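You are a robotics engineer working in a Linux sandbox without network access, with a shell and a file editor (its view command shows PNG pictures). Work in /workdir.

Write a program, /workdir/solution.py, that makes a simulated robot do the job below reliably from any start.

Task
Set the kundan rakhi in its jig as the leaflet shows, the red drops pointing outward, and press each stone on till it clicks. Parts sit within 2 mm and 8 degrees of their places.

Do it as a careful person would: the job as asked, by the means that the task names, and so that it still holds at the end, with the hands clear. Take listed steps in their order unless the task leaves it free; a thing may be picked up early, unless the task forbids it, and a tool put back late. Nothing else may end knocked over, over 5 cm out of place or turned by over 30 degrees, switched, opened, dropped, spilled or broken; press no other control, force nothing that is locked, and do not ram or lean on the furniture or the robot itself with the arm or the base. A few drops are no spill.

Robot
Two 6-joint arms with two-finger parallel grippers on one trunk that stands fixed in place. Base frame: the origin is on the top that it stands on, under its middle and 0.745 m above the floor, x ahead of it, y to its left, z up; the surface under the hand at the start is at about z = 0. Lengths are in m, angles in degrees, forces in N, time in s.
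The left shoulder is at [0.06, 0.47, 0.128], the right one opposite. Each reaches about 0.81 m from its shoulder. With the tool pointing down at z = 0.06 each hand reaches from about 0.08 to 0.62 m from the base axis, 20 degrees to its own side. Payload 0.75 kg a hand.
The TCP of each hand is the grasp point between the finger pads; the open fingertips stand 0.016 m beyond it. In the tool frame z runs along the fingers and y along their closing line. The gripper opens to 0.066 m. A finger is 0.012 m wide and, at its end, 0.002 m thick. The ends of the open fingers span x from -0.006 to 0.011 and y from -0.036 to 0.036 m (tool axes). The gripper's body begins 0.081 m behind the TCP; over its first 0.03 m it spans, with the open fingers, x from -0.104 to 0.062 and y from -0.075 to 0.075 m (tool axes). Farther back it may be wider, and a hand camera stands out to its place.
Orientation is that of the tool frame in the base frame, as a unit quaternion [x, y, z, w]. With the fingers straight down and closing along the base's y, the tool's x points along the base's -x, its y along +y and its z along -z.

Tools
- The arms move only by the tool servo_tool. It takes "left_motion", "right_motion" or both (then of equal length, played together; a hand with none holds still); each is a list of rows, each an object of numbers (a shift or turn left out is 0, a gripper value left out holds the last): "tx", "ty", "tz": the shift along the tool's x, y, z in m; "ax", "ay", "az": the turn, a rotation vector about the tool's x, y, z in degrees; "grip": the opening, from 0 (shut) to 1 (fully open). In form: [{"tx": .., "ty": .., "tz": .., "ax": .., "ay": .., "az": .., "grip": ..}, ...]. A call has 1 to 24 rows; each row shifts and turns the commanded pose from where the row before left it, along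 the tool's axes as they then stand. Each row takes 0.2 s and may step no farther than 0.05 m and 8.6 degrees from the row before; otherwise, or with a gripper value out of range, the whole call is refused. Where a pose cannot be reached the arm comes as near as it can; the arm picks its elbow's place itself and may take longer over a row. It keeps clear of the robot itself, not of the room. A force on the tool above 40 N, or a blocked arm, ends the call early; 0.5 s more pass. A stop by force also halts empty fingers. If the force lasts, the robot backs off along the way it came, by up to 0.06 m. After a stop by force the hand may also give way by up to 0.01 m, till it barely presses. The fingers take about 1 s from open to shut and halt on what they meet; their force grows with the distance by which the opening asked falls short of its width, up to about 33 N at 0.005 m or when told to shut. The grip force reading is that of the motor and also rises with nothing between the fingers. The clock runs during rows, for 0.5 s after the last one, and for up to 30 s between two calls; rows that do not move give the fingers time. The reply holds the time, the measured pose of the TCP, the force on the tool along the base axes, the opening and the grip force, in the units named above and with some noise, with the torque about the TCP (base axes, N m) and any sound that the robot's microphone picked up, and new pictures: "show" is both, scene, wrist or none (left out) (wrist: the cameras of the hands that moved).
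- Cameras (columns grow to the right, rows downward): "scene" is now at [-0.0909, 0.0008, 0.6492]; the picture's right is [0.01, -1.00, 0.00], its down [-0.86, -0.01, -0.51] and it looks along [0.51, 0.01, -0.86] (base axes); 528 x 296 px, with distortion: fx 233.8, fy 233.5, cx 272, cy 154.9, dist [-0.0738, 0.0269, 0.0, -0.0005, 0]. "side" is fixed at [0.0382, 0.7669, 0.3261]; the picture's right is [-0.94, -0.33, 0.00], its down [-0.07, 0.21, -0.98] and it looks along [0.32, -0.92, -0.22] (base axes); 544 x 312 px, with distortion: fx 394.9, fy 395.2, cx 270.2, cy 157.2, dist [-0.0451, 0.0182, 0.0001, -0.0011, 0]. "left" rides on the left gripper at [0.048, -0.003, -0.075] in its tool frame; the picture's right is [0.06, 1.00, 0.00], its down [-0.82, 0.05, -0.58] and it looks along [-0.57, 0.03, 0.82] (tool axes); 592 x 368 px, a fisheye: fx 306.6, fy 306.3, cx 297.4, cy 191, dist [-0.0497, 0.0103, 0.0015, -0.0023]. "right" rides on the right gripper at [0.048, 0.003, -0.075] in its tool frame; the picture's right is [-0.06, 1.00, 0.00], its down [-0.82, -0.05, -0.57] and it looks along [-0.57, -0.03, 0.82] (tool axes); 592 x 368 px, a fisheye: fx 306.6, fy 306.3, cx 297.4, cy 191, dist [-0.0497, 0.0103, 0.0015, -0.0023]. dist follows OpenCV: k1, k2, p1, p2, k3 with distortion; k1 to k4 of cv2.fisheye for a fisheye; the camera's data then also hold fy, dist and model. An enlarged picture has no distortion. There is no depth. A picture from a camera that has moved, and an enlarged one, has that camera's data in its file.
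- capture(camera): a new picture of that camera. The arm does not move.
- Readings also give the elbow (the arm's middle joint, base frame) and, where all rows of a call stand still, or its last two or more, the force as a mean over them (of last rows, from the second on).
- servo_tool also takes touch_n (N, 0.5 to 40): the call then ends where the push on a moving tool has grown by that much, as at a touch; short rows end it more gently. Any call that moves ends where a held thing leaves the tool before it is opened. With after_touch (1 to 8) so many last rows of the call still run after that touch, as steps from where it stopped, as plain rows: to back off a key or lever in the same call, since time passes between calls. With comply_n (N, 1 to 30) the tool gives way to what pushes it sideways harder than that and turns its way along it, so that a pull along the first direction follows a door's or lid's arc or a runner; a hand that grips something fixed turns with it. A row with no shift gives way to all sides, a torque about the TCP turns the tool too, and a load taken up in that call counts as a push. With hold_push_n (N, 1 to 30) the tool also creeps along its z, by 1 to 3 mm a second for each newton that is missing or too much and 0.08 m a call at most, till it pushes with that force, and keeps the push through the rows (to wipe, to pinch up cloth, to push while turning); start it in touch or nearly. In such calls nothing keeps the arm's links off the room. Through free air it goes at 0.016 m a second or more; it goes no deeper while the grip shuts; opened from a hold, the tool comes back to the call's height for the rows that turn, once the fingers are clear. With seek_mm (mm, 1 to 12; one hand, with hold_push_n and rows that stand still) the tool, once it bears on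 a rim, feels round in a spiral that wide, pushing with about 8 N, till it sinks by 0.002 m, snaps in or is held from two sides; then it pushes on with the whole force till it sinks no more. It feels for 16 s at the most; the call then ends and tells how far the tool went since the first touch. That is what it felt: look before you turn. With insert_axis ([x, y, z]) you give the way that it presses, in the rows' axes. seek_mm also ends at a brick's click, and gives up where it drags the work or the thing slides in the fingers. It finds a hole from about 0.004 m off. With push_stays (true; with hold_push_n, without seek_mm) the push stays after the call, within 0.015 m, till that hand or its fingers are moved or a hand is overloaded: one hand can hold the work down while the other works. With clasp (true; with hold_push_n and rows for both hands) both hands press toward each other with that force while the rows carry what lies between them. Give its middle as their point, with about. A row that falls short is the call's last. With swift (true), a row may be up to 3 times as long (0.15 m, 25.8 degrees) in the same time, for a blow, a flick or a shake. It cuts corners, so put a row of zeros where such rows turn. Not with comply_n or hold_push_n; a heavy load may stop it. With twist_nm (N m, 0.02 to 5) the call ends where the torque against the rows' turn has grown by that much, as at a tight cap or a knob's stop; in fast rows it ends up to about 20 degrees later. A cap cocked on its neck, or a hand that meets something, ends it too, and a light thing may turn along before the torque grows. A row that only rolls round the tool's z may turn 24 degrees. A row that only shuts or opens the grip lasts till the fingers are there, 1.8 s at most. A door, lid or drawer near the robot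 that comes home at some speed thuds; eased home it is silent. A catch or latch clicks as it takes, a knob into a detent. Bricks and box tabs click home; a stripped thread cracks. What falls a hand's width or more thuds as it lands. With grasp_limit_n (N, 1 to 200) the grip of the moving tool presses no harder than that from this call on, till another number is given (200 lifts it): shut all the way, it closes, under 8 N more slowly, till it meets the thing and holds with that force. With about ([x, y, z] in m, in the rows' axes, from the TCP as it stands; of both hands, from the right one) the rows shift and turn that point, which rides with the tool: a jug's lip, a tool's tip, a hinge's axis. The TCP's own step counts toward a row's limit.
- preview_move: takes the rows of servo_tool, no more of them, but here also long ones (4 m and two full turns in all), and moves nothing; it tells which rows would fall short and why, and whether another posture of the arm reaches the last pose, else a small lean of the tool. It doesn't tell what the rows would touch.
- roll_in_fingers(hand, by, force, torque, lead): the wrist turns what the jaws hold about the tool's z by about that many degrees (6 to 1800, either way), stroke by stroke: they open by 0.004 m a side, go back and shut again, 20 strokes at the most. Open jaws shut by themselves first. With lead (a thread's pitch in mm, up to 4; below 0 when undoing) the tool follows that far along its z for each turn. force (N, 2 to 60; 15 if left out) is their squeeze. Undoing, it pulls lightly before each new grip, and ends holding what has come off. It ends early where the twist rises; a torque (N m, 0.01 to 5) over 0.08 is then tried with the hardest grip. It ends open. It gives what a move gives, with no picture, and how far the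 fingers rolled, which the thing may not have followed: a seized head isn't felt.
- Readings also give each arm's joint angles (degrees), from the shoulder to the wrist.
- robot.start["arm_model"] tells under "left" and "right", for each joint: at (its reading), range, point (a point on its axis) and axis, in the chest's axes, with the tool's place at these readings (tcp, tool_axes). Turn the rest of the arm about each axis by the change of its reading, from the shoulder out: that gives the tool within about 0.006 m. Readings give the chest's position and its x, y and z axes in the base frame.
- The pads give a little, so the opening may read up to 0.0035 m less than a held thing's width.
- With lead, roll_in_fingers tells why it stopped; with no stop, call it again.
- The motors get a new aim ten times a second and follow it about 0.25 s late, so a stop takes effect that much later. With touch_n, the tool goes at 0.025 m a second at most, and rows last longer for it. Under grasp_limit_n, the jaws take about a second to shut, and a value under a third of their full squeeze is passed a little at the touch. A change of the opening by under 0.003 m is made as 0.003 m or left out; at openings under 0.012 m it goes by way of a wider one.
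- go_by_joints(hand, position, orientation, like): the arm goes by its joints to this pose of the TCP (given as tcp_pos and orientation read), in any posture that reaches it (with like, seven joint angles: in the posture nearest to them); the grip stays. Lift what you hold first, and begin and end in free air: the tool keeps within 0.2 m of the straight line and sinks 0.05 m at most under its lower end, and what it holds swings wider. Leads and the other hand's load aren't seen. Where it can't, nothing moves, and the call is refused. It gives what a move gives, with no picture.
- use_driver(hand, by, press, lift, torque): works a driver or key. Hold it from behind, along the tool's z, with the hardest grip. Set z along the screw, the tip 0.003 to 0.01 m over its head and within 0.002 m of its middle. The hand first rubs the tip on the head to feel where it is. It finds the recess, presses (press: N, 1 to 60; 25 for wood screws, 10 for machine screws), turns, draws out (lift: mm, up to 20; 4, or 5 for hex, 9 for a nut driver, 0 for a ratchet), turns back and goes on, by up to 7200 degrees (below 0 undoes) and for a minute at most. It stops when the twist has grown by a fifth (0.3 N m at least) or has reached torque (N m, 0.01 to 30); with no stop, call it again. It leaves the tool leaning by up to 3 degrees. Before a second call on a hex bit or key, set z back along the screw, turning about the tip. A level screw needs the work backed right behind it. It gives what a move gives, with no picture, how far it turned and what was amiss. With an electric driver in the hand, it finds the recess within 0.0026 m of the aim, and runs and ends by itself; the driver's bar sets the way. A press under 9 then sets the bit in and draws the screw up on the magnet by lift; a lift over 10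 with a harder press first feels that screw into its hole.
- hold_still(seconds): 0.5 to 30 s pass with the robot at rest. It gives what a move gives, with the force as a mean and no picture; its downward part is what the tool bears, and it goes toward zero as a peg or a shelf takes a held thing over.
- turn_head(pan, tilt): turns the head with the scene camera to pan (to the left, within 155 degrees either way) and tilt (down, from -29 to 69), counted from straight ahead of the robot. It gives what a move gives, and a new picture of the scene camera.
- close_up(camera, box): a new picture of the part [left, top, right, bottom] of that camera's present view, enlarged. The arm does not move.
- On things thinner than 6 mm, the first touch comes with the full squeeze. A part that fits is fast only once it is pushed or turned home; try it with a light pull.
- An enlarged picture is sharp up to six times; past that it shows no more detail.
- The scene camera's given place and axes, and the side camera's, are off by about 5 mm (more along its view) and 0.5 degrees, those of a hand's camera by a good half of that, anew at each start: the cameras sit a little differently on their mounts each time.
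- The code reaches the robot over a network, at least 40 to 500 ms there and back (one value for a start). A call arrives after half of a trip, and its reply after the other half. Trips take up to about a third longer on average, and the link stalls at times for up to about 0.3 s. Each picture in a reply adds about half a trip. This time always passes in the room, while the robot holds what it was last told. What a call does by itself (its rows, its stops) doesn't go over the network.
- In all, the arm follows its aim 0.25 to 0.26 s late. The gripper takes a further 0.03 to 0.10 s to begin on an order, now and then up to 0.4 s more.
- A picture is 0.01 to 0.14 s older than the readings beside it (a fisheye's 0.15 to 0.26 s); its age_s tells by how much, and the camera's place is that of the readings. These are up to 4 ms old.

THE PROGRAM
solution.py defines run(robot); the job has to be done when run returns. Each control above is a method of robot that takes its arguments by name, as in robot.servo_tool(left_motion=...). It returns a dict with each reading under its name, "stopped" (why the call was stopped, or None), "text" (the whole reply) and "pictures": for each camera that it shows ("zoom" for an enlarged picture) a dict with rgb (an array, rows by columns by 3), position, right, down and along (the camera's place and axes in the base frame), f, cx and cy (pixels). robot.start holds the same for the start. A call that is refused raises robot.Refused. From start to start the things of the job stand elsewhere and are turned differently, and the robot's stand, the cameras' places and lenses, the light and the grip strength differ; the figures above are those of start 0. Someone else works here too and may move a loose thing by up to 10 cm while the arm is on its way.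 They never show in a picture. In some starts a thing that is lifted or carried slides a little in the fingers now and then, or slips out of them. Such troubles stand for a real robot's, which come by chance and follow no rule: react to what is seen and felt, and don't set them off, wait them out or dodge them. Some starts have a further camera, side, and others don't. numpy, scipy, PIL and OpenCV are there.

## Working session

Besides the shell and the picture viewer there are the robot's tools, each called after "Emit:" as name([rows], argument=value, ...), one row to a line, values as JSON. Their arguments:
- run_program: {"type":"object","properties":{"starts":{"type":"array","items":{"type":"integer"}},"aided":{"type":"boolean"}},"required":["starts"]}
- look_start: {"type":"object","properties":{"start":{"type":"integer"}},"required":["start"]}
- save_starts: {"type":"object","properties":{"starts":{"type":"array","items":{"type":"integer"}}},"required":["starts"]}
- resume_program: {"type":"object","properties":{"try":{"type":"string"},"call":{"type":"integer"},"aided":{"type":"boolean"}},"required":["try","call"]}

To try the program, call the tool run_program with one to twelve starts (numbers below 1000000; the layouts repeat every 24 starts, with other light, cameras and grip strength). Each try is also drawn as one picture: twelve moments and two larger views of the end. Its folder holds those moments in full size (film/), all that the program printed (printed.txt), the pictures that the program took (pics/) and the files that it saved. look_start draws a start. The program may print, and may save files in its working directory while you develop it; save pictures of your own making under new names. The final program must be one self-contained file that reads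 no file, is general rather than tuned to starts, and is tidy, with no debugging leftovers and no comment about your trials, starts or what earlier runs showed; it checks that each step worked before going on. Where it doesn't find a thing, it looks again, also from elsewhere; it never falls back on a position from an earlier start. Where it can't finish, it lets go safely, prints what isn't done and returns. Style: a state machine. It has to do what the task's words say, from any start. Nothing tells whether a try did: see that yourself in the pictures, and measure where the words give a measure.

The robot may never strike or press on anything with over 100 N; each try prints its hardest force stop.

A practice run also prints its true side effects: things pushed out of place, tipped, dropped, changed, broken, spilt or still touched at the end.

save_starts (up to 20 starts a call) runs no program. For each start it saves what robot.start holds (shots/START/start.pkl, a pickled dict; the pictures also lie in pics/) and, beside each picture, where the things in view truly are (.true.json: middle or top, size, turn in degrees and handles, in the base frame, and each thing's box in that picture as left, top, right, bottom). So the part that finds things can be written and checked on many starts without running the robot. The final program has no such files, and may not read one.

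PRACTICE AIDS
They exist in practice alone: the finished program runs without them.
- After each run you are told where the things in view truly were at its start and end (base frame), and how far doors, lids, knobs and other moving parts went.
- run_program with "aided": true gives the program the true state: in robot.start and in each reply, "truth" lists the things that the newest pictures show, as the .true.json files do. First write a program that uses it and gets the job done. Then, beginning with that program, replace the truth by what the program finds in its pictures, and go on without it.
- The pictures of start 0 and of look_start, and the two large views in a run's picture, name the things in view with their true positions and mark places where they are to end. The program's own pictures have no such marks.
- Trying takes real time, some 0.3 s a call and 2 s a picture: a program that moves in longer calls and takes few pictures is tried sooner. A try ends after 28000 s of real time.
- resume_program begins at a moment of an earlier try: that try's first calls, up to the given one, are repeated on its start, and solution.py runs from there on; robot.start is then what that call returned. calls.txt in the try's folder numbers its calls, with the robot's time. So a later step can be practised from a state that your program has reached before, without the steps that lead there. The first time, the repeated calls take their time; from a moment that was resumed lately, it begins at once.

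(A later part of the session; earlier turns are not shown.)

View /workdir/pics/v1.png

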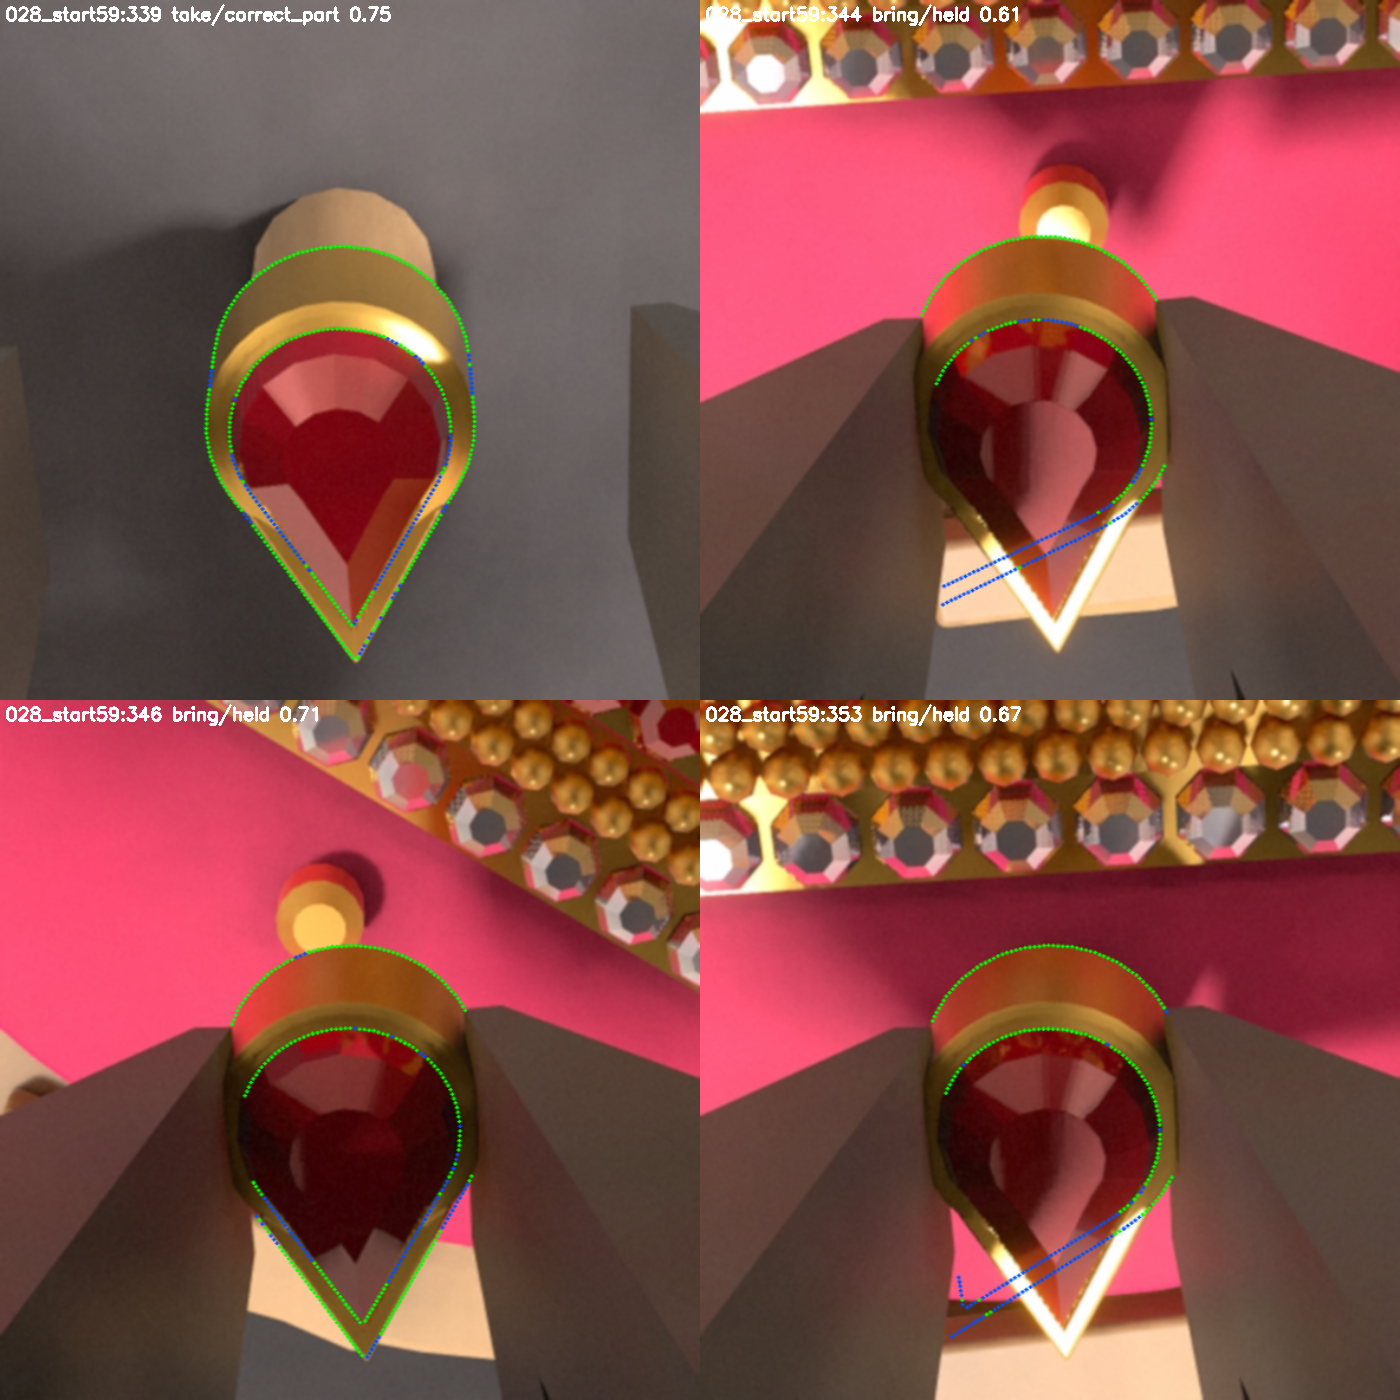

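```bash
cd /workdir && wc -l src/*.py && cat src/g_job.py
```

```text
   80 src/a_geometry.py
  158 src/b_shapes.py
  246 src/c_vision.py
  276 src/d_arm.py
   66 src/e_survey.py
   73 src/f_plan.py
  482 src/g_job.py
 1381 total


# -------------------------------------------------------------- state machine

# Heights over the backing's felt.
ON_POST, ON_MAT, ON_TABLE = -7.0, -17.0, -27.0
TRAVEL_HEIGHT = 42.0

CHART_HEIGHT = 19.0
HEAD_TURNS = ((0, 57), (35, 57), (-35, 57), (0, 40), (0, 69), (70, 57), (-70, 57))
JIG_WIDTH = 100.0
GOOD_SUPPORT = 0.38
CLEAR_SUPPORT = 0.66
MOST_SETBACKS = 12


class Job:
    """Each state is a method that does its step, checks it and returns the next state."""

    def __init__(self, robot):
        self.robot = robot
        self.arms = [Arm(robot, side) for side in ("left", "right")]
        self.arm = None
        self.jig = None
        self.patches = []       # what the head camera saw lying about
        self.backings = {}      # the backing's pose by each arm's own measure
        self.begin(0)

    def begin(self, step):
        self.step = step        # the leaflet's step that is being done
        self.setbacks = 0
        self.refuted = []       # places where the part has been looked for in vain
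        self.failed = []        # the tool's poses at setbacks
        self.part = None        # the part's pose where it lies, or lay last
        self.grasp = None       # the tool's pose on the part, as planned
        self.held = None        # the part's pose in the tool frame, while it is held
        self.seat = None        # the part's pose on the backing
        self.tries = 0          # how often it has been brought there in this grip
        self.placed = False     # whether it has been let go there
        self.tamps = 0

    def run(self):
        state = self.survey
        state = self.robot.resume(self) or state  #D
        while state and self.setbacks < MOST_SETBACKS + 3:
            self.robot.mark(self, state)  #D
            try:
                state = state()
            except (Setback, self.robot.Refused) as setback:
                print(f"Step {self.step + 1}: {setback}")
                self.robot.say("SETBACK", setback)  #D
                self.setbacks += 1
                self.failed += [self.arm.tool] if self.arm else []
                state = self.recover if self.setbacks < MOST_SETBACKS and self.step < len(LEAFLET) else self.finish
        if self.step < len(LEAFLET):
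            print("Not done:", ", ".join(kind.name for kind, _ in LEAFLET[self.step:]))

    @property
    def kind(self):
        return LEAFLET[self.step][0]

    @property
    def backing(self):
        return self.backing_for(self.arm)

    def backing_for(self, arm):
        return self.backings.get(arm, shift(*self.jig[:2], FELT_HEIGHT))

    def built(self):
        """The parts that are set, on the backing. Borders have play, so only stones tell its place."""
        return [solid for kind, seat in LEAFLET[:self.step]
                for solid in moved(kind.shape if kind.is_stone else untraced(kind.shape), seat)]

    def rakhi(self):
        return moved(BACKING + self.built(), self.backing)

    def charted(self, part):
        """Where the head camera sees what the arm finds at a pose."""
        return part[:2, 3] - self.backing[:2, 3] + self.jig[:2]

    def is_holding(self):
        return self.held is not None and abs(self.arm.width + 1.2 - 2 * self.kind.half) < 2

    def off_seat(self, part):
        """How far a pose of the part is from its seat: aside, above and turned."""
        off = inverse(self.backing @ self.seat) @ part
        return np.hypot(*off[:2, 3]), off[2, 3], abs(wrapped(heading(off), self.kind.period))

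    def over_seat(self, height):
        """The tool's pose that holds the part over its seat. An outer stone has to pass close by
        the crystal border, so it is held a little outward and left to its stud to draw in."""
        outward = self.seat[:2, 3] / max(np.hypot(*self.seat[:2, 3]), 1) * min(0.3 + 0.3 * self.tries, 1.2)
        return self.backing @ shift(*outward, height) @ self.seat @ inverse(self.held)

    # Moves and looks that several states share.

    def travel(self, goal, opening=None):
        self.arm.go(raised(self.arm.tool), raised(goal), goal, opening=opening)

    def reach(self, goal, opening=None):
        """Goes straight to a pose if it is close by, and over the top if not."""
        if np.linalg.norm((goal - self.arm.tool)[:2, 3]) > 20 or abs(heading(inverse(self.arm.tool) @ goal)) > 15:
            self.travel(goal, opening)
        else:
            self.arm.go(goal, opening=opening)

    def let_go(self):
        arm = self.arm
        arm.grip(2 * self.kind.half + (6 if self.kind.is_stone else 3.6))
        self.part, self.held = levelled(arm.tool @ self.held), None
        arm.go(shift(z=20) @ arm.tool)
        arm.grip(2 * self.kind.half + 25)

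    def sight(self, shape, guess, radius, uncertainty, reach, around=(), **search):
        view = self.arm.look(guess[:3, 3], radius + reach)
        fit = find_shape(view, shape, guess, uncertainty, reach, around=[*self.arm.fingers(), *around], **search)
        self.robot.sighted(self, view, guess, fit)  #D
        return view, fit

    def sight_part(self, guess, uncertainty, reach, **search):
        """The part's pose close to a guess, or None. A picture tells distance poorly, so the guess has a say."""
        view, fit = self.sight(self.kind.shape, guess, 1.5 * self.kind.half + 3, uncertainty, reach,
                               self.rakhi(), **search)
        ray = guess[:3, 3] - view.camera[:3, 3]
        nearer = ray * (ray @ (guess - fit.pose)[:3, 3]) / (ray @ ray)
        nearer *= min(0.5, 0.8 / max(np.linalg.norm(nearer), 1e-6))
        return shift(*nearer) @ fit.pose if fit.support > GOOD_SUPPORT else None

    def find_part(self, reach, levels):
        """The pose of the part within reach of where it is thought to be, at one of some levels, or None."""
        kind, fits = self.kind, []
        view = self.arm.look(self.part[:3, 3], 1.5 * kind.half + 3 + reach)
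        for solid in moved(self.built(), self.backing):
            view.ignore(solid)
        for level in levels:
            middle = view.on_level(view.project(self.part[:3, 3]), self.backing[2, 3] + level)
            guess, loose = pose(self.part[:3, :3], middle), 1 if level < -5 else 3
            fit = find_shape(view, kind.shape, guess, spread((reach, reach, loose), (loose / 2, loose / 2, 90)), reach,
                             range(0, kind.period, 15 if kind.is_stone else 6), around=self.arm.fingers())
            self.robot.sighted(self, view, guess, fit)  #D
            if fit.support > GOOD_SUPPORT and (not kind.is_stone or view.gem_of(fit.pose) == kind.surface):
                fits.append(fit)
                if fit.support > CLEAR_SUPPORT:
                    break
        return levelled(max(fits, key=lambda fit: fit.support).pose) if fits else None

    def sight_backing(self):
        in_hand = [] if self.held is None else moved(self.kind.shape, self.arm.tool @ self.held)
        for scale in (1, 3):
            view, fit = self.sight(BACKING + self.built(), levelled(self.backing), 50,
                                   spread(1.5, (0.4, 0.4, 2)) * scale ** 2, 5 * scale, in_hand,
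                                   headings=np.array([0, -2, 2, -4, 4]) * scale, rises=(0,) if scale == 1 else (0, 3))
            if fit.support > GOOD_SUPPORT:
                self.backings[self.arm] = fit.pose
                return view
        raise Setback("the backing is not seen")

    def sight_held(self):
        """Sees how the part lies in the fingers, where a stone may roll; tells if it lay as thought."""
        rolls = range(-36, 37, 6) if self.kind.is_stone else (0,)
        for scale in (1, 3):
            thought = self.arm.tool @ self.held
            part = self.sight_part(thought, spread(scale ** 2, (2 * scale ** 2, 2 * scale ** 2, 20)), 3 * scale,
                                   headings=rolls)
            if part is not None:
                self.held, off = inverse(self.arm.tool) @ part, inverse(thought) @ part
                return np.linalg.norm(off[:3, 3]) < 1.5 and lean(off) < 4 and abs(
                    wrapped(heading(off), self.kind.period)) < 4
        raise Setback(f"the {self.kind.name} is not seen in the fingers")

    def sight_seated(self):
        """How far the part is from its seat, aside and turned, if it lies flat at its level."""
        self.sight_backing()
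        part = self.sight_part(self.backing @ self.seat, spread((2, 2, 0.15), (0.3, 0.3, 20)), 4,
                               headings=range(-36, 37, 6) if self.kind.is_stone else (-8, -4, 0, 4, 8))
        if part is None:
            return np.inf, np.inf
        self.part = levelled(part)
        aside, _, turned = self.off_seat(part)
        self.robot.say("   SEATED", np.array([aside, turned]))  #D
        return aside, turned

    def scene_view(self, box):
        return View(self.robot.close_up(camera="scene", box=box)["pictures"]["zoom"])

    # The states.

    def survey(self):
        """Finds the jig and what lies around it with the head camera."""
        for arm in self.arms:
            park(arm)
        for pan, tilt in HEAD_TURNS:
            lens = self.robot.turn_head(pan=pan, tilt=tilt)["pictures"]["scene"]
            whole = self.scene_view([0, 0, *lens["rgb"].shape[1::-1]])
            jig = jig_among(patches_on([whole], (300, 0, CHART_HEIGHT), 600, 3))
            if jig is None:
                continue
            views = [self.scene_view(box_around(lens, camera_pose(lens), jig.middle + [x, y, 0], 115))
                     for x, y in product((-60, 110), (-150, 150))]
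            self.patches = patches_on(views, jig.middle, 350, 1)
            jig = jig_among(self.patches) or jig
            if self.jig is not None and np.linalg.norm(jig.middle - self.jig) > 8:
                self.backings.clear()
            self.jig = jig.middle
            self.robot.say("  jig", self.jig, len(self.patches))  #D
            return self.choose
        raise Setback("the jig is not seen")

    def choose(self):
        """Picks the part for the leaflet's next step, and the arm and grasp for it."""
        if self.step == len(LEAFLET):
            return self.review
        kind, seat = LEAFLET[self.step]
        doubts = [patch.doubt(2 * kind.half, kind.surface)
                  + 5 * sum(np.hypot(*patch.middle[:2] - place) < 20 for place in self.refuted)
                  for patch in self.patches]
        options = []
        for doubt, patch in sorted(zip(doubts, self.patches), key=lambda pair: pair[0]):
            if options and doubt > options[0][1] + 3:
                break
            for arm in self.arms:
                backing = self.backing_for(arm)
                part = shift(*(patch.middle - self.jig)[:2], ON_POST) @ levelled(backing)
                cost, grasp = best_grasp(arm, kind, part, seat, backing, self.failed)
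                if grasp is not None:
                    options.append((cost + 2 * (arm is not self.arm), doubt, arm, part, grasp))
        if not options:
            raise Setback(f"no {kind.name} is seen within reach")
        cost, doubt, arm, part, grasp = min(options, key=lambda option: option[0])
        self.robot.say("  plan", arm.side, round(cost, 1), round(doubt, 1), part[:3, 3], "tilt", round(180 - lean(grasp)))  #D
        if self.arm not in (None, arm):
            park(self.arm)
        self.arm = arm
        if arm not in self.backings:
            return self.calibrate
        self.part, self.grasp = part, grasp
        return self.locate

    def calibrate(self):
        """Learns the arm's errors from views of the backing and of its own fingers."""
        arm, shape = self.arm, BACKING + self.built()
        calibration = Calibration(arm, self.backing)
        views = varied_views(arm, self.backing, 10)
        for tool in views:
            self.travel(shift(*calibration.backing[:3, 3] - calibration.first[:3, 3]) @ tool, FULL_OPENING)
            if calibration.sightings:
                view, fit = self.sight(shape, calibration.backing, 52, spread(5, 3), 10,
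                                       headings=(-2, 0, 2), rises=(-4, 0, 4))
            else:
                view, fit = self.sight(shape, calibration.backing, 50, spread(15, 6), 30,
                                       headings=range(-42, 43, 6), rises=range(-18, 19, 6))
                fit = fit_shape(view, shape, fit.pose, spread(15, 6), arm.fingers(), reaches=(14, 8, 5, 3, 3))
            if fit.support > GOOD_SUPPORT:
                calibration.add(view, fit)
        if len(calibration.sightings) < 5:
            raise Setback("the backing is not seen")
        ray = FINGERTIP - arm.mount[:3, 3]
        self.travel(pose(views[0][:3, :3], calibration.backing[:3, 3]) @ shift(*-FINGERTIP - 0.55 * ray))
        for opening in (45, 30):
            arm.grip(opening)
            view = arm.look(carry(arm.tool, FINGERTIP), 32)
            fit = find_shape(view, finger_shape(arm.width), arm.tool, spread(4, 0.4), 10,
                             rises=(-6, -3, 0, 3, 6), around=moved(shape, calibration.backing))
            self.robot.say("   fingers", deg(vector_of(inverse(arm.tool) @ fit.pose)), round(fit.support, 2), fit.edges)  #D
            if fit.support > GOOD_SUPPORT:
                calibration.add(view, fit, of_fingers=True)
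        self.backings[arm] = calibration.backing
        self.robot.say("  offsets", np.degrees(arm.offsets), "mount", deg(vector_of(inverse(arm.given_mount) @ arm.mount)), "B", deg(vector_of(self.backing)))  #D
        return self.choose

    def locate(self):
        """Finds the part with the hand camera: on its post, or else anywhere about that place."""
        arm, kind, place = self.arm, self.kind, self.part
        self.travel(shift(z=35) @ place @ self.grasp, 2 * kind.half + 14)
        part = self.find_part(18, [ON_POST])
        if part is None:
            arm.go(shift(z=50) @ arm.tool, opening=FULL_OPENING)
            part = self.find_part(50, [ON_MAT, 0, ON_POST, STEP, 2 * STEP, 3 * STEP, ON_TABLE])
        if part is None:
            self.refuted.append(self.charted(place))
            self.part = None
            raise Setback(f"the {kind.name} is not where it was thought to be")
        self.part = part
        return self.take

    def take(self):
        """Grips the part at the right height."""
        arm, kind = self.arm, self.kind
        _, grasp = best_grasp(arm, kind, self.part, LEAFLET[self.step][1], self.backing, self.failed)
        if grasp is None:
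            self.part = None
            raise Setback(f"the {kind.name} is out of this arm's reach")
        if not kind.is_stone and self.part[2, 3] > self.backing[2, 3] + STEP / 2:
            grasp = shift(z=0.8) @ grasp    # clear of the border beneath it
        self.grasp = grasp
        self.reach(shift(z=14) @ self.part @ grasp, 2 * kind.half + 14)
        for slack in (0, 0.2, 0.5, 1, np.inf):
            self.correct_part()
            arm.settle(self.part @ grasp, FINGERTIP, aside=0.9, height=0.5)
            self.correct_part()
            self.held, self.tries, arm.clicked = inverse(grasp), 0, False
            arm.grip(0)
            if not self.is_holding():
                raise Setback(f"the fingers did not close on the {kind.name}")
            sunk = -arm.gap(self.part @ grasp, FINGERTIP)[2]
            self.robot.say("   width", round(arm.width - 2 * kind.half, 1), "sunk", round(sunk, 1))  #D
            if -0.7 - slack < sunk < 1.3 + slack:
                break
            self.let_go_in_place()
        self.held = inverse(arm.tool) @ self.part
        self.held[1, 3] = 0
        taken = self.charted(self.part)
        self.patches = [patch for patch in self.patches if np.hypot(*patch.middle[:2] - taken) > 20]
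        return self.bring

    def correct_part(self):
        part = self.sight_part(self.part, spread(2, (0.5, 0.5, 3)), 3)
        if part is None:
            raise Setback(f"the {self.kind.name} is not between the fingers")
        self.part = levelled(part)

    def let_go_in_place(self):
        self.arm.grip(2 * self.kind.half + 14)
        self.held = None

    def bring(self):
        """Carries the part to just over its seat."""
        arm, kind = self.arm, self.kind
        self.tries += 1
        arm.go(shift(z=12) @ arm.tool)
        for _ in range(3):
            _, self.seat = best_seat(arm, kind, LEAFLET[self.step][1], inverse(self.held), self.backing)
            self.reach(self.over_seat(kind.hover + 12))
            if self.sight_held():
                break
        self.sight_backing()
        arm.settle(self.over_seat(kind.hover), self.held[:3, 3], aside=0.6, height=1.0)
        if not self.sight_held():
            raise Setback(f"the {kind.name} has slid in the fingers")
        self.robot.say("   hover", self.off_seat_now())  #D
        return self.press if kind.is_stone else self.lower

    def off_seat_now(self):  #D
        return deg(vector_of(inverse(self.backing @ self.seat) @ self.arm.tool @ self.held))  #D

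    def lower(self):
        """Lowers a border or the tile over its step."""
        arm = self.arm
        arm.creep(self.over_seat(1.5), self.held[:3, 3], aside=0.7, height=0.7, steps=10, stride=3.0)
        self.robot.say("   lowered", self.off_seat_now(), arm.push)  #D
        aside, above, _ = self.off_seat(arm.tool @ self.held)
        if above > 3.7 + 0.4 * self.tries or aside > (0.75 + 0.15 * self.tries if above > 2.6 else 2):
            raise Setback(f"the {self.kind.name} does not go over its step")
        return self.release

    def press(self):
        """Presses a stone on its stud till it clicks."""
        arm = self.arm
        arm.creep(self.over_seat(1.0), self.held[:3, 3], aside=1.5, height=1.0, steps=10, stride=3.0)
        self.robot.say("   lowered", self.off_seat_now(), arm.push)  #D
        if self.off_seat(arm.tool @ self.held)[1] > STUD_HEIGHT + 0.15 * self.tries and not arm.clicked:
            raise Setback(f"the {self.kind.name} does not get down to its stud")
        arm.push_till_click(self.held[:3, 3], most=22)
        aside, above, _ = self.off_seat(arm.tool @ self.held)
        if arm.clicked or self.tries > 1 and aside < 3 and above < 2:
            return self.release
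        raise Setback(f"the {self.kind.name} did not click")

    def release(self):
        self.placed = True
        self.let_go()
        return self.inspect

    def inspect(self):
        """Checks that the part sits in its place, and that a stone has clicked."""
        arm, kind = self.arm, self.kind
        if self.setbacks or self.tamps:
            self.reach(shift(z=20 + 3 * self.setbacks) @ self.backing @ self.seat @ self.grasp, 2 * kind.half + 25)
        aside, turned = self.sight_seated()
        if not arm.clicked and (aside > 0.9 or turned > 5):
            # What lies askew may seem to sit from one side, but not from two.
            arm.go(shift(*arm.tool[:3, 1] * 40 + [0, 0, 10]) @ arm.tool)
            second = self.sight_seated()
            aside, turned = second if aside == np.inf else np.maximum((aside, turned), second)
        if kind.is_stone and not arm.clicked and aside < 2.5 and self.tamps < 2:
            return self.tamp
        if not (arm.clicked or aside < 1.7 and turned < 7):
            self.placed, self.tamps = False, 0
            raise Setback(f"the {kind.name} does not sit in its place")
        if kind.is_stone and not arm.clicked:
            print(f"Not sure: a {kind.name} sits on its stud, but no click was heard")
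        self.begin(self.step + 1)
        return self.choose

    def tamp(self):
        """Presses a stone that sits loose on its stud with the fingertips."""
        arm = self.arm
        self.tamps += 1
        top = carry(self.backing @ self.seat, (0, 0, STONE_TOP + 1))
        goal = pose(arm.tool[:3, :3], top) @ shift(*-FINGERTIP)
        arm.grip(0)
        arm.settle(shift(z=4) @ goal, FINGERTIP, aside=0.6, height=1.0)
        arm.creep(goal, FINGERTIP, aside=1.5, height=0.7, steps=8, stride=3.0)
        arm.push_till_click(FINGERTIP, most=29)
        arm.go(shift(z=15) @ arm.tool)
        return self.inspect

    def review(self):
        """Looks the whole rakhi over, since setting one part may have shifted another."""
        arm, doubted = self.arm, list(range(len(LEAFLET)))
        for tool in varied_views(arm, self.backing, 1):
            self.travel(tool, FULL_OPENING)
            view = self.sight_backing()
            for step in doubted:
                kind, seat = LEAFLET[step]
                others = [solid for other, place in LEAFLET if place is not seat for solid in moved(other.shape, place)]
                fit = find_shape(view, kind.shape, self.backing @ seat, spread((2, 2, 0.15), (0.3, 0.3, 10)), 3,
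                                 around=moved(BACKING + others, self.backing) + arm.fingers())
                self.robot.say("   review", kind.name, deg(vector_of(inverse(self.backing @ seat) @ fit.pose)), round(fit.support, 2), fit.edges)  #D
        return self.finish

    def put_down(self):
        """Lays the part on the mat, best behind the jig, to take it anew."""
        arm, kind = self.arm, self.kind
        options = []
        for way, angle in product(range(-150, 181, 30), range(0, 360, 45)):
            spot = turn(z=way) @ shift(JIG_WIDTH / 2 + 1.4 * kind.half + 15, 0, ON_MAT + 1.5) @ turn(z=angle)
            tool = shift(*self.backing[:3, 3]) @ spot @ inverse(self.held)
            options.append((strain(arm, tool, self.backing) + abs(way) / 30, tool))
        goal = min(options, key=lambda option: option[0])[1]
        self.travel(shift(z=14) @ goal)
        arm.settle(goal, FINGERTIP, aside=3, height=1.0)
        self.let_go()
        return self.locate if self.setbacks < MOST_SETBACKS else self.finish

    def recover(self):
        """Gets the hand clear after a setback and takes the step up again from where it stands."""
        if self.is_holding():
            if self.arm.clicked or self.placed:
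                return self.release
            return self.bring if self.tries < 4 else self.put_down
        if self.held is not None:
            self.let_go()
            self.part[2, 3] = min(self.part[2, 3], self.backing[2, 3])
        if self.placed:
            return self.inspect
        return self.survey if self.part is None else self.locate

    def finish(self):
        """Lets go of what is still held and takes the hands clear."""
        if self.is_holding() and not self.arm.clicked and self.setbacks <= MOST_SETBACKS:
            return self.put_down
        if self.held is not None:
            self.let_go()
        for arm in self.arms:
            park(arm)
        return None


def raised(tool):
    """A tool's pose, lifted till the fingertips pass over everything."""
    lowest = carry(tool, FINGERTIP + [[0, 35, 0], [0, -35, 0]])[:, 2].min()
    return shift(z=max(FELT_HEIGHT + TRAVEL_HEIGHT - lowest, 0)) @ tool


def park(arm):
    place = shift(*arm.chain.shoulder + [270, 0, 130]) @ DOWN
    if np.linalg.norm(arm.tool[:3, 3] - place[:3, 3]) > 30:
        arm.go(shift(z=max(130 - arm.tool[2, 3], 0)) @ arm.tool, place)


def jig_among(patches):
    jig = min(patches, key=lambda patch: patch.doubt(JIG_WIDTH, "red"), default=None)
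    return jig if jig and jig.doubt(JIG_WIDTH, "red") < 5 else None


def run(robot):
    robot = Rec(robot)  #D
    try: Job(robot).run()  #D
    finally: robot.save()  #D
    return  #D
    Job(robot).run()
```

```bash
cd /workdir && cat src/a_geometry.py src/b_shapes.py src/c_vision.py
```

```text
"""Sets the kundan rakhi in its jig, part by part in the leaflet's order.

Lengths are in millimetres; poses are 4 x 4 matrices. Every position comes from
fitting a model of the thing to an enlarged picture of a hand camera.
"""
from dataclasses import dataclass, field
from functools import cached_property
from itertools import product

import cv2
import numpy as np
from scipy.spatial.transform import Rotation

DEGREE = np.pi / 180


# ------------------------------------------------------------------ geometry

def pose(rotation=np.eye(3), at=(0, 0, 0)):
    matrix = np.eye(4)
    matrix[:3, :3] = rotation
    matrix[:3, 3] = at
    return matrix


def shift(x=0.0, y=0.0, z=0.0):
    return pose(at=(x, y, z))


def motion(vector):
    """The pose for three shifts and a rotation vector."""
    return pose(cv2.Rodrigues(np.array(vector[3:], float))[0], vector[:3])


def vector_of(matrix):
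    return np.r_[matrix[:3, 3], Rotation.from_matrix(matrix[:3, :3]).as_rotvec()]


def turn(x=0.0, y=0.0, z=0.0):
    """The pose for a rotation vector in degrees."""
    return motion([0, 0, 0, x * DEGREE, y * DEGREE, z * DEGREE])


def inverse(matrix):
    return pose(matrix[:3, :3].T, -matrix[:3, :3].T @ matrix[:3, 3])


def carry(matrix, points):
    return np.asarray(points, float) @ matrix[:3, :3].T + matrix[:3, 3]


def adjoint(matrix):
    """Carries a small motion from a frame into the frame in which its pose is given."""
    rotation = matrix[:3, :3]
    lever = np.cross(matrix[:3, 3], rotation.T).T
    return np.block([[rotation, lever], [np.zeros((3, 3)), rotation]])


def heading(matrix):
    return np.arctan2(matrix[1, 0] - matrix[0, 1], matrix[0, 0] + matrix[1, 1]) / DEGREE


def lean(matrix):
    return np.arccos(np.clip(matrix[2, 2], -1, 1)) / DEGREE


def levelled(matrix):
    return shift(*matrix[:3, 3]) @ turn(z=heading(matrix))


def spread(shifts, turns):
    """A covariance from three shifts (mm) and three turns (degrees)."""
    return np.diag(np.r_[np.ones(3) * shifts, np.ones(3) * turns * DEGREE] ** 2)


def wrapped(angle, period=360.0):
    return (angle + period / 2) % period - period / 2


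DOWN = turn(y=180)


# -------------------------------------------------------------------- shapes

# What a surface looks like in any light: log(green / blue), log(red / green), log(brightness).
TONES = {
    "mat": (0, 0, 0), "table": (0, 0, 1), "finger": (0, 0, 0), "wood": (0.4, 0.3, 0.8),
    "gold": (0.85, 0.3, 0.5), "felt": (-0.7, 1.5, 0.5), "red": (-0.2, 1.3, 0.3),
    "white": (0, 0, 1), "green": (0.7, -0.9, 0.3), "unknown": (np.nan,) * 3,
}


@dataclass
class Solid:
    """A convex piece; the outline of a traced one is looked for in pictures."""
    corners: np.ndarray
    surface: str
    traced: bool = True


def moved(solids, matrix):
    return [Solid(carry(matrix, s.corners), s.surface, s.traced) for s in solids]


def untraced(solids):
    return [Solid(s.corners, s.surface, False) for s in solids]


def circle(radius, count=32):
    angles = np.arange(count) * 2 * np.pi / count
    return radius * np.c_[np.cos(angles), np.sin(angles)]


def square(half):
    return half * np.array([[1.0, 1], [-1, 1], [-1, -1], [1, -1]])


def pear(radius, tip):
    start = np.arccos(radius / tip)
    angles = np.linspace(start, 2 * np.pi - start, 24)
    return np.vstack([radius * np.c_[np.cos(angles), np.sin(angles)], [tip, 0]])


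def loft(surface, *layers, at=(0, 0), traced=True):
    """The solid spanned by outlines at given heights."""
    return Solid(np.vstack([np.c_[outline + at, np.full(len(outline), height)]
                            for outline, height in layers]), surface, traced)


def row_of_gems(half, count):
    side = np.c_[np.full(count - 1, half), np.linspace(-half, half, count)[:-1], np.zeros(count - 1)]
    return np.vstack([carry(turn(z=90 * k), side)[:, :2] for k in range(4)])


def frame_shape(outer, inner, height):
    bar = np.array([[outer, outer], [outer, -outer], [inner, inner], [inner, -inner]])
    return [solid for k in range(4)
            for solid in moved([loft("gold", (bar, 0), (bar, height))], turn(z=90 * k))]


def gem_border(outer, inner, height, row, count, radius, girdle, top, surface):
    gem = circle(radius, 8)
    return frame_shape(outer, inner, height) + [
        loft(surface, (gem, height), (gem, girdle), (0.55 * gem, top), at=at) for at in row_of_gems(row, count)]


def chain_border():
    ball = [(circle(0.85 * np.cos(rise), 10), 3.94 + 0.85 * np.sin(rise)) for rise in (-0.3, 0.2, 0.7, 1.2)]
    rows = np.vstack([row_of_gems(16.46, 16), row_of_gems(14.28, 14)])
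    return frame_shape(17.28, 13.57, 3.69) + [loft("gold", *ball, at=at) for at in rows]


def stone_shape(cup, gem, surface):
    return [loft("gold", (cup, 0), (cup, 5.6)), loft(surface, (gem, 5.93), (gem, 6.25), (0.52 * gem, STONE_TOP))]


def finger_shape(width):
    """Both fingers in the tool frame."""
    tip = product((8.74, -1.17), (0, 1.13), [15.9])
    root = product((20.0, -19.8), (5.2, 26.0), [-40])
    corners = np.array([*tip, *root]) + [0, width / 2, 0]
    return [Solid(corners * [1, side, 1], "finger") for side in (1, -1)]


FINGERTIP = np.array([3.8, 0, 15.9])
FELT_HEIGHT = 27.0
STEP = 3.2
STEP_HALVES = (16.5, 12.2, 7.9)
STUD_HEIGHT = 3.3
POST_TOP = 13.3
STUD_RADII = {"drop": 28.25, "green": 37.25}
DISC_RADIUS = 42.85
STONE_TOP = 8.2


def backing_shape():
    """The backing in its jig; z is 0 on the felt, x runs through a green stone's stud."""
    def stud(at, foot):
        return loft("gold", (circle(1.9, 16), foot), (circle(1.9, 16), foot + STUD_HEIGHT - 0.7),
                    (circle(1.3, 16), foot + STUD_HEIGHT), at=at)

    diamond = turn(z=45)
    disc = circle(DISC_RADIUS, 96)
    solids = [loft("wood", (circle(50, 48), -3), traced=False), loft("felt", (disc, 0), (disc, -2.6))]
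    for k in range(4):
        lug = square(1) * [2.5, 10.5] + [45.3, 0]
        tie = square(1) * [6, 3] + [48, 0]
        solids += moved([loft("unknown", (lug, -3), (lug, 1), traced=False)], turn(z=45 + 90 * k))
        solids += moved([loft("unknown", (tie, -3), (tie, 0.5), traced=False)], turn(z=90 * k))
        solids += moved([stud((STUD_RADII["green"], 0), 0)], turn(z=90 * k))
        solids += moved([stud((STUD_RADII["drop"], 0), 0)], turn(z=45 + 90 * k))
    for level, half in enumerate(STEP_HALVES, 1):
        solids += moved([loft("felt", (square(half), level * STEP), traced=False)], diamond)
    post = loft("gold", (square(2.6), 3 * STEP), (square(2.6), POST_TOP - 0.6), (square(2), POST_TOP))
    return solids + moved([post], diamond) + [stud((0, 0), POST_TOP)]


BACKING = backing_shape()


@dataclass
class Kind:
    """A kind of part. Its frame lies in its underside, on the axis of its hole."""
    name: str
    shape: list
    surface: str
    half: float
    period: float
    hover: float
    tips: tuple

    @property
    def is_stone(self):
        return self.name.endswith("stone")


CRYSTAL = Kind("crystal border", gem_border(22.13, 17.88, 2.96, 20.02, 11, 1.7, 3.66, 5.27, "white"),
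               "white", half=22.1, period=90, hover=5.5, tips=(11, 0, 1.0))
CHAIN = Kind("ball chain border", chain_border(), "gold", half=17.3, period=90, hover=5.5, tips=(0, 0, 2.0))
RUBY = Kind("ruby border", gem_border(12.98, 9.18, 3.14, 11.13, 7, 1.83, 3.46, 4.96, "red"),
            "red", half=13.0, period=90, hover=5.5, tips=(0, 0, 1.8))
TILE = Kind("centre tile", gem_border(8.65, 2.88, 4.04, 7.21, 8, 0.71, 4.37, 4.87, "red"),
            "gold", half=8.6, period=90, hover=8.5, tips=(0, 0, 2.0))
WHITE = Kind("white stone", stone_shape(circle(5.22), circle(4.33, 8), "white"),
             "white", half=5.2, period=45, hover=5.5, tips=(0, 0, 3.0))
DROP = Kind("red drop stone", stone_shape(pear(5.2, 10.42), pear(4.27, 8.41), "red"),
            "red", half=5.2, period=360, hover=6.5, tips=(2, 0, 3.0))
GREEN = Kind("green stone", stone_shape(circle(5.22), circle(4.33, 8), "green"),
             "green", half=5.2, period=45, hover=6.5, tips=(0, 0, 3.0))

# The leaflet: each part with its place on the backing.
LEAFLET = [
    *((kind, shift(z=level * STEP) @ turn(z=45)) for level, kind in enumerate((CRYSTAL, CHAIN, RUBY, TILE))),
    (WHITE, shift(z=POST_TOP)),
    *((DROP, turn(z=angle) @ shift(STUD_RADII["drop"])) for angle in (45, -45, 135, -135)),
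    *((GREEN, turn(z=angle) @ shift(STUD_RADII["green"])) for angle in (0, 90, -90, 180)),
]
KINDS = dict(crystal=CRYSTAL, chain=CHAIN, ruby=RUBY, tile=TILE, white=WHITE, drop=DROP, green=GREEN)  #D


# -------------------------------------------------------------------- vision

class View:
    """An enlarged picture with the pose of its camera."""

    def __init__(self, picture):
        self.focal = picture["f"]
        self.centre = np.array([picture["cx"], picture["cy"]])
        self.size = np.array(picture["rgb"].shape[1::-1])
        self.camera = camera_pose(picture)
        self.colour = cv2.GaussianBlur(picture["rgb"].astype(np.float32), (0, 0), 1.0)
        red, green, blue = np.log(self.colour + 10).transpose(2, 0, 1)
        self.glare = np.clip((self.colour.min(2) - 150) / 90, 0, 1)
        self.tone = np.dstack([green - blue, red - green, (red + green + blue) / 3, green - blue + 0.85 * self.glare])

    def project(self, points):
        """Pixels of points in the base frame."""
        seen = carry(inverse(self.camera), points)
        return seen[..., :2] / np.maximum(seen[..., 2:], 5) * self.focal + self.centre

    def on_level(self, pixel, height):
        """The point at a given height that a pixel shows."""
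        ray = self.camera[:3, :3] @ np.r_[(pixel - self.centre) / self.focal, 1]
        return self.camera[:3, 3] + ray * (height - self.camera[2, 3]) / ray[2]

    def pixels_per_mm(self, point):
        return self.focal / carry(inverse(self.camera), point)[2]

    @cached_property
    def slopes(self):
        """Gradients of the tones at half size, by tone and direction."""
        small = cv2.pyrDown(self.tone)
        return np.array([[cv2.Sobel(small[..., k], -1, dx, 1 - dx, scale=1 / 8) for dx in (1, 0)]
                         for k in range(4)])

    def ignore(self, solid):
        """Keeps searches off a solid."""
        hull = cv2.convexHull(np.round(self.project(solid.corners) / 2).astype(np.int32))
        mask = cv2.fillConvexPoly(np.zeros(self.slopes.shape[2:], np.uint8), hull, 1)
        self.slopes[..., cv2.dilate(mask, np.ones((7, 7))) > 0] = 0

    def gem_of(self, stone):
        """The colour of the gem of a stone at a pose."""
        pixels = self.project(carry(stone, np.c_[circle(2.8), np.full(32, 7)]))
        x, y = np.clip(np.round(pixels), 0, self.size - 1).astype(int).T
        tone = np.median(self.tone[y, x, :2], 0)
        return min(("white", "red", "green"), key=lambda gem: np.linalg.norm(tone - TONES[gem][:2]))


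def camera_pose(picture):
    axes = np.array([picture["right"], picture["down"], picture["along"]]).T
    return pose(Rotation.from_matrix(axes).as_matrix(), np.array(picture["position"]) * 1000)


def box_around(lens, camera, point, radius):
    """The part of a camera's picture that holds what lies within a radius of a point."""
    seen = carry(inverse(camera), point)
    angle = np.arctan2(np.hypot(*seen[:2]), seen[2])
    spot = angle if lens.get("model") == "fisheye" else np.tan(min(angle, 1.1))
    spot *= 1 + np.dot(lens.get("dist", [0, 0])[:2], spot ** np.array([2, 4]))
    middle = [lens["cx"], lens["cy"]] + lens["f"] * spot * seen[:2] / np.hypot(*seen[:2])
    size = np.array(lens["rgb"].shape[1::-1])
    half = int(np.clip(lens["f"] * np.arctan2(radius, np.linalg.norm(seen)), 40, size.min() / 2))
    middle = np.clip(np.round(middle), half, size - half).astype(int)
    return np.r_[middle - half, middle + half].tolist()


@dataclass
class Outline:
    """Points on the visible outline of solids, with the change of tone expected across each."""
    points: np.ndarray
    pixels: np.ndarray
    normals: np.ndarray
    channels: np.ndarray
    contrasts: np.ndarray


def outline_of(view, solids, ground="mat", spacing=4.0):
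    solids = sorted(solids, key=lambda s: s.corners[:, 2].max())
    corners = np.vstack([s.corners for s in solids])
    pixels = view.project(corners)
    labels = np.zeros(view.size[::-1], np.int32)
    felt_heights = np.full(view.size[::-1], -1000, np.float32)
    samples, first = [np.zeros((0, 6))], 0
    for label, solid in enumerate(solids, 1):
        own = pixels[first:first + len(solid.corners)]
        if (own.max(0) > 0).all() and (own.min(0) < view.size).all():
            hull = first + cv2.convexHull(own.astype(np.float32), returnPoints=False)[:, 0]
            polygon = np.round(pixels[hull] * 16).astype(np.int32)
            cv2.fillConvexPoly(labels, polygon, label, cv2.LINE_8, 4)
            if solid.surface == "felt":
                cv2.fillConvexPoly(felt_heights, polygon, solid.corners[:, 2].min(), cv2.LINE_8, 4)
            if solid.traced:
                after = np.roll(hull, -1)
                sides = pixels[after] - pixels[hull]
                lengths = np.hypot(*sides.T)
                ends = np.r_[0, np.cumsum(lengths)]
                count = max(6, int(ends[-1] / spacing))
                along = (np.arange(count) + 0.5) * ends[-1] / count
                side = np.searchsorted(ends, along) - 1
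                share = (along - ends[side]) / lengths[side]
                normals = sides[side, ::-1] * [1, -1] / lengths[side, None]
                samples.append(np.c_[np.full(count, label), hull[side], after[side], share, normals])
        first += len(solid.corners)
    samples = np.vstack(samples)
    label, start, end = samples[:, :3].astype(int).T
    points = corners[start] + (corners[end] - corners[start]) * samples[:, 3:4]
    normals, at = samples[:, 4:], view.project(points)

    def across(image, distance):
        x, y = np.clip(np.round(at + normals * distance), 0, view.size - 1).astype(int).T
        return image[y, x]

    tones = np.array([TONES[ground]] + [TONES[s.surface] for s in solids])
    beyond = across(labels, 2)
    change = tones[beyond] - tones[label]
    channels = np.where(abs(change[:, 0]) >= 0.3, 0, np.where(abs(change[:, 1]) >= 0.6, 1, 2))
    contrasts = change[np.arange(len(change)), channels]
    keep = ((at > 6) & (at < view.size - 7)).all(1) & (abs(contrasts) > 0.2)
    keep &= (across(labels, -2) == label) & (beyond < label) & (across(felt_heights, 0) < points[:, 2] + 1.5)
    for distance, labelled in ((-3.5, label), (3.5, beyond)):
        keep &= (tones[across(labels, distance)] == tones[labelled]).all(1)

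    # Gold that glares is as white as a crystal: it tells no edge against one, and counts as gold against the rest.
    by_white = (tones[[label, beyond]] == TONES["white"]).all(2).any(0)
    keep &= ~by_white | (channels > 0) | (across(view.glare, 2.5) == 0)
    channels[(channels == 0) & ~by_white] = 3
    return Outline(points[keep], at[keep], normals[keep], channels[keep], contrasts[keep])


def profiles(image, pixels, normals, steps):
    """The image along each normal."""
    tangents = normals[:, ::-1] * [1, -1]
    total = 0
    for aside in (-1, 1):
        at = ((pixels + aside * tangents)[:, None] + normals[:, None] * steps[:, None]).astype(np.float32)
        total = total + cv2.remap(image, at[..., 0], at[..., 1], cv2.INTER_LINEAR,
                                  borderMode=cv2.BORDER_REPLICATE)
    return total / 2


def peak_of(slope, weight):
    """Place and height of the best peak in each row, counted from the row's middle."""
    rows = np.arange(len(slope))
    inner = slope[:, 1:-1]
    merit = np.where((inner >= slope[:, :-2]) & (inner > slope[:, 2:]), weight, 0)
    best = merit.argmax(1) + 1
    before, top, after = slope[rows, best - 1], slope[rows, best], slope[rows, best + 1]
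    nudge = np.clip(0.5 * (before - after) / np.minimum(before - 2 * top + after, -1e-9), -0.5, 0.5)
    return best + nudge - (slope.shape[1] - 1) / 2, np.where(merit.max(1) > 0, top, 0)


def edges_near(view, outline, reach):
    """How far each edge lies from the outline, in pixels, and how clear it is."""
    rows = np.arange(len(outline.pixels))
    steps = np.arange(-reach - 2.0, reach + 3)
    tone = profiles(view.tone, outline.pixels, outline.normals, steps)[rows, :, outline.channels]
    slope = (tone[:, 2:] - tone[:, :-2]) / 2 / outline.contrasts[:, None]
    nearness = np.exp(-0.5 * (steps[2:-2] / reach) ** 2)
    gaps, strength = peak_of(slope, np.minimum(slope[:, 1:-1], 0.25) * nearness)

    # Tones shift an edge toward its darker side; the colours themselves place it truly.
    colour = profiles(view.colour, outline.pixels + outline.normals * gaps[:, None],
                      outline.normals, np.arange(-4.0, 5))
    inside, outside = colour[:, 0], colour[:, -1]
    outer = outside / np.maximum(np.linalg.norm(outside, axis=1, keepdims=True), 1e-6)
    own = inside - outer * (inside * outer).sum(1, keepdims=True)
    by_brightness = (outline.channels == 2) | (outline.channels == 3) & (inside.min(1) > 170)
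    own = np.where(by_brightness[:, None], inside - outside, own)
    amount = np.einsum("nsc,nc->ns", colour, own)
    slope = amount[:, :-2] - amount[:, 2:]
    nudge, height = peak_of(slope, slope[:, 1:-1])
    clear = np.where((strength > 0.05) & (height > 0), np.minimum(strength / 0.15, 1), 0)
    return gaps + np.where(clear > 0, nudge, 0), clear


def best_shift(view, outline, reach):
    """The shift in pixels, up to reach, that lays the outline best on edges, and its merit."""
    half = int(reach / 2) + 1
    if len(outline.pixels) < 12:
        return np.zeros(2), 0.0
    slopes = np.pad(view.slopes, [(0, 0), (0, 0), (half, half), (half, half)])
    chosen = np.arange(0, len(outline.pixels), max(1, len(outline.pixels) // 150))
    merit = 0
    for k in chosen:
        x, y = np.round(outline.pixels[k] / 2).astype(int)
        window = slopes[outline.channels[k], :, y:y + 2 * half + 1, x:x + 2 * half + 1]
        normal = (outline.normals[k] / outline.contrasts[k]).astype(np.float32)
        merit = merit + np.clip(window[0] * normal[0] + window[1] * normal[1], -0.1, 0.2)
    _, best, _, at = cv2.minMaxLoc(merit)
    return 2.0 * (np.array(at) - half), best / len(chosen) / 0.2


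@dataclass
class Fit:
    pose: np.ndarray
    information: np.ndarray
    support: float
    edges: int


EDGE_NOISE = 1.5


def fit_shape(view, shape, guess, covariance, around=(), ground="mat", start=None, reaches=(8, 5, 3, 3)):
    """The pose at which a shape's outline lies on the picture's edges, given a guess and its covariance."""
    place = guess if start is None else start
    prior = np.linalg.inv(covariance)
    for reach in reaches:
        outline = outline_of(view, moved(shape, place) + untraced(around), ground)
        if len(outline.pixels) < 12:
            return Fit(place, np.zeros((6, 6)), 0.0, 0)
        gaps, clear = edges_near(view, outline, reach)
        goals = outline.pixels + outline.normals * gaps[:, None]
        points = carry(inverse(place), outline.points)
        for round_ in range(4):
            relative = inverse(view.camera) @ place
            seen = carry(relative, points)
            flat = seen[:, :2] / seen[:, 2:]
            misses = ((flat * view.focal + view.centre - goals) * outline.normals).sum(1)
            pull = np.c_[outline.normals, -(flat * outline.normals).sum(1)] * view.focal / seen[:, 2:]
            pull = pull @ relative[:3, :3]
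            jacobian = np.c_[pull, np.cross(points, pull)]
            scale = max(1.0, reach / (2 + round_))
            weights = clear / (1 + (misses / scale) ** 2) ** 2 / EDGE_NOISE ** 2
            information = jacobian.T @ (jacobian * weights[:, None])
            gradient = jacobian.T @ (weights * misses) + prior @ vector_of(inverse(guess) @ place)
            place = place @ motion(-np.linalg.solve(information + prior, gradient))
    on_edge = (clear > 0) & (abs(misses) < 1.5)
    return Fit(place, information, on_edge.mean(), on_edge.sum())


def find_shape(view, shape, guess, covariance, reach, headings=(0,), rises=(0,), around=(), ground="mat"):
    """As fit_shape, after a search within reach (mm) of the guess over given turns and heights."""
    middle = guess[:3, 3]
    trials = []
    for angle, rise in product(headings, rises):
        trial = shift(*view.on_level(view.project(middle), middle[2] + rise) - middle) @ guess @ turn(z=angle)
        outline = outline_of(view, moved(shape, trial) + untraced(around), ground)
        step, merit = best_shift(view, outline, reach * view.pixels_per_mm(middle))
        found = view.on_level(view.project(middle) + step, trial[2, 3])
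        trials.append((merit, pose(trial[:3, :3], found)))
    start = max(trials, key=lambda trial: trial[0])[1]
    return fit_shape(view, shape, guess, covariance, around, ground, start)
```

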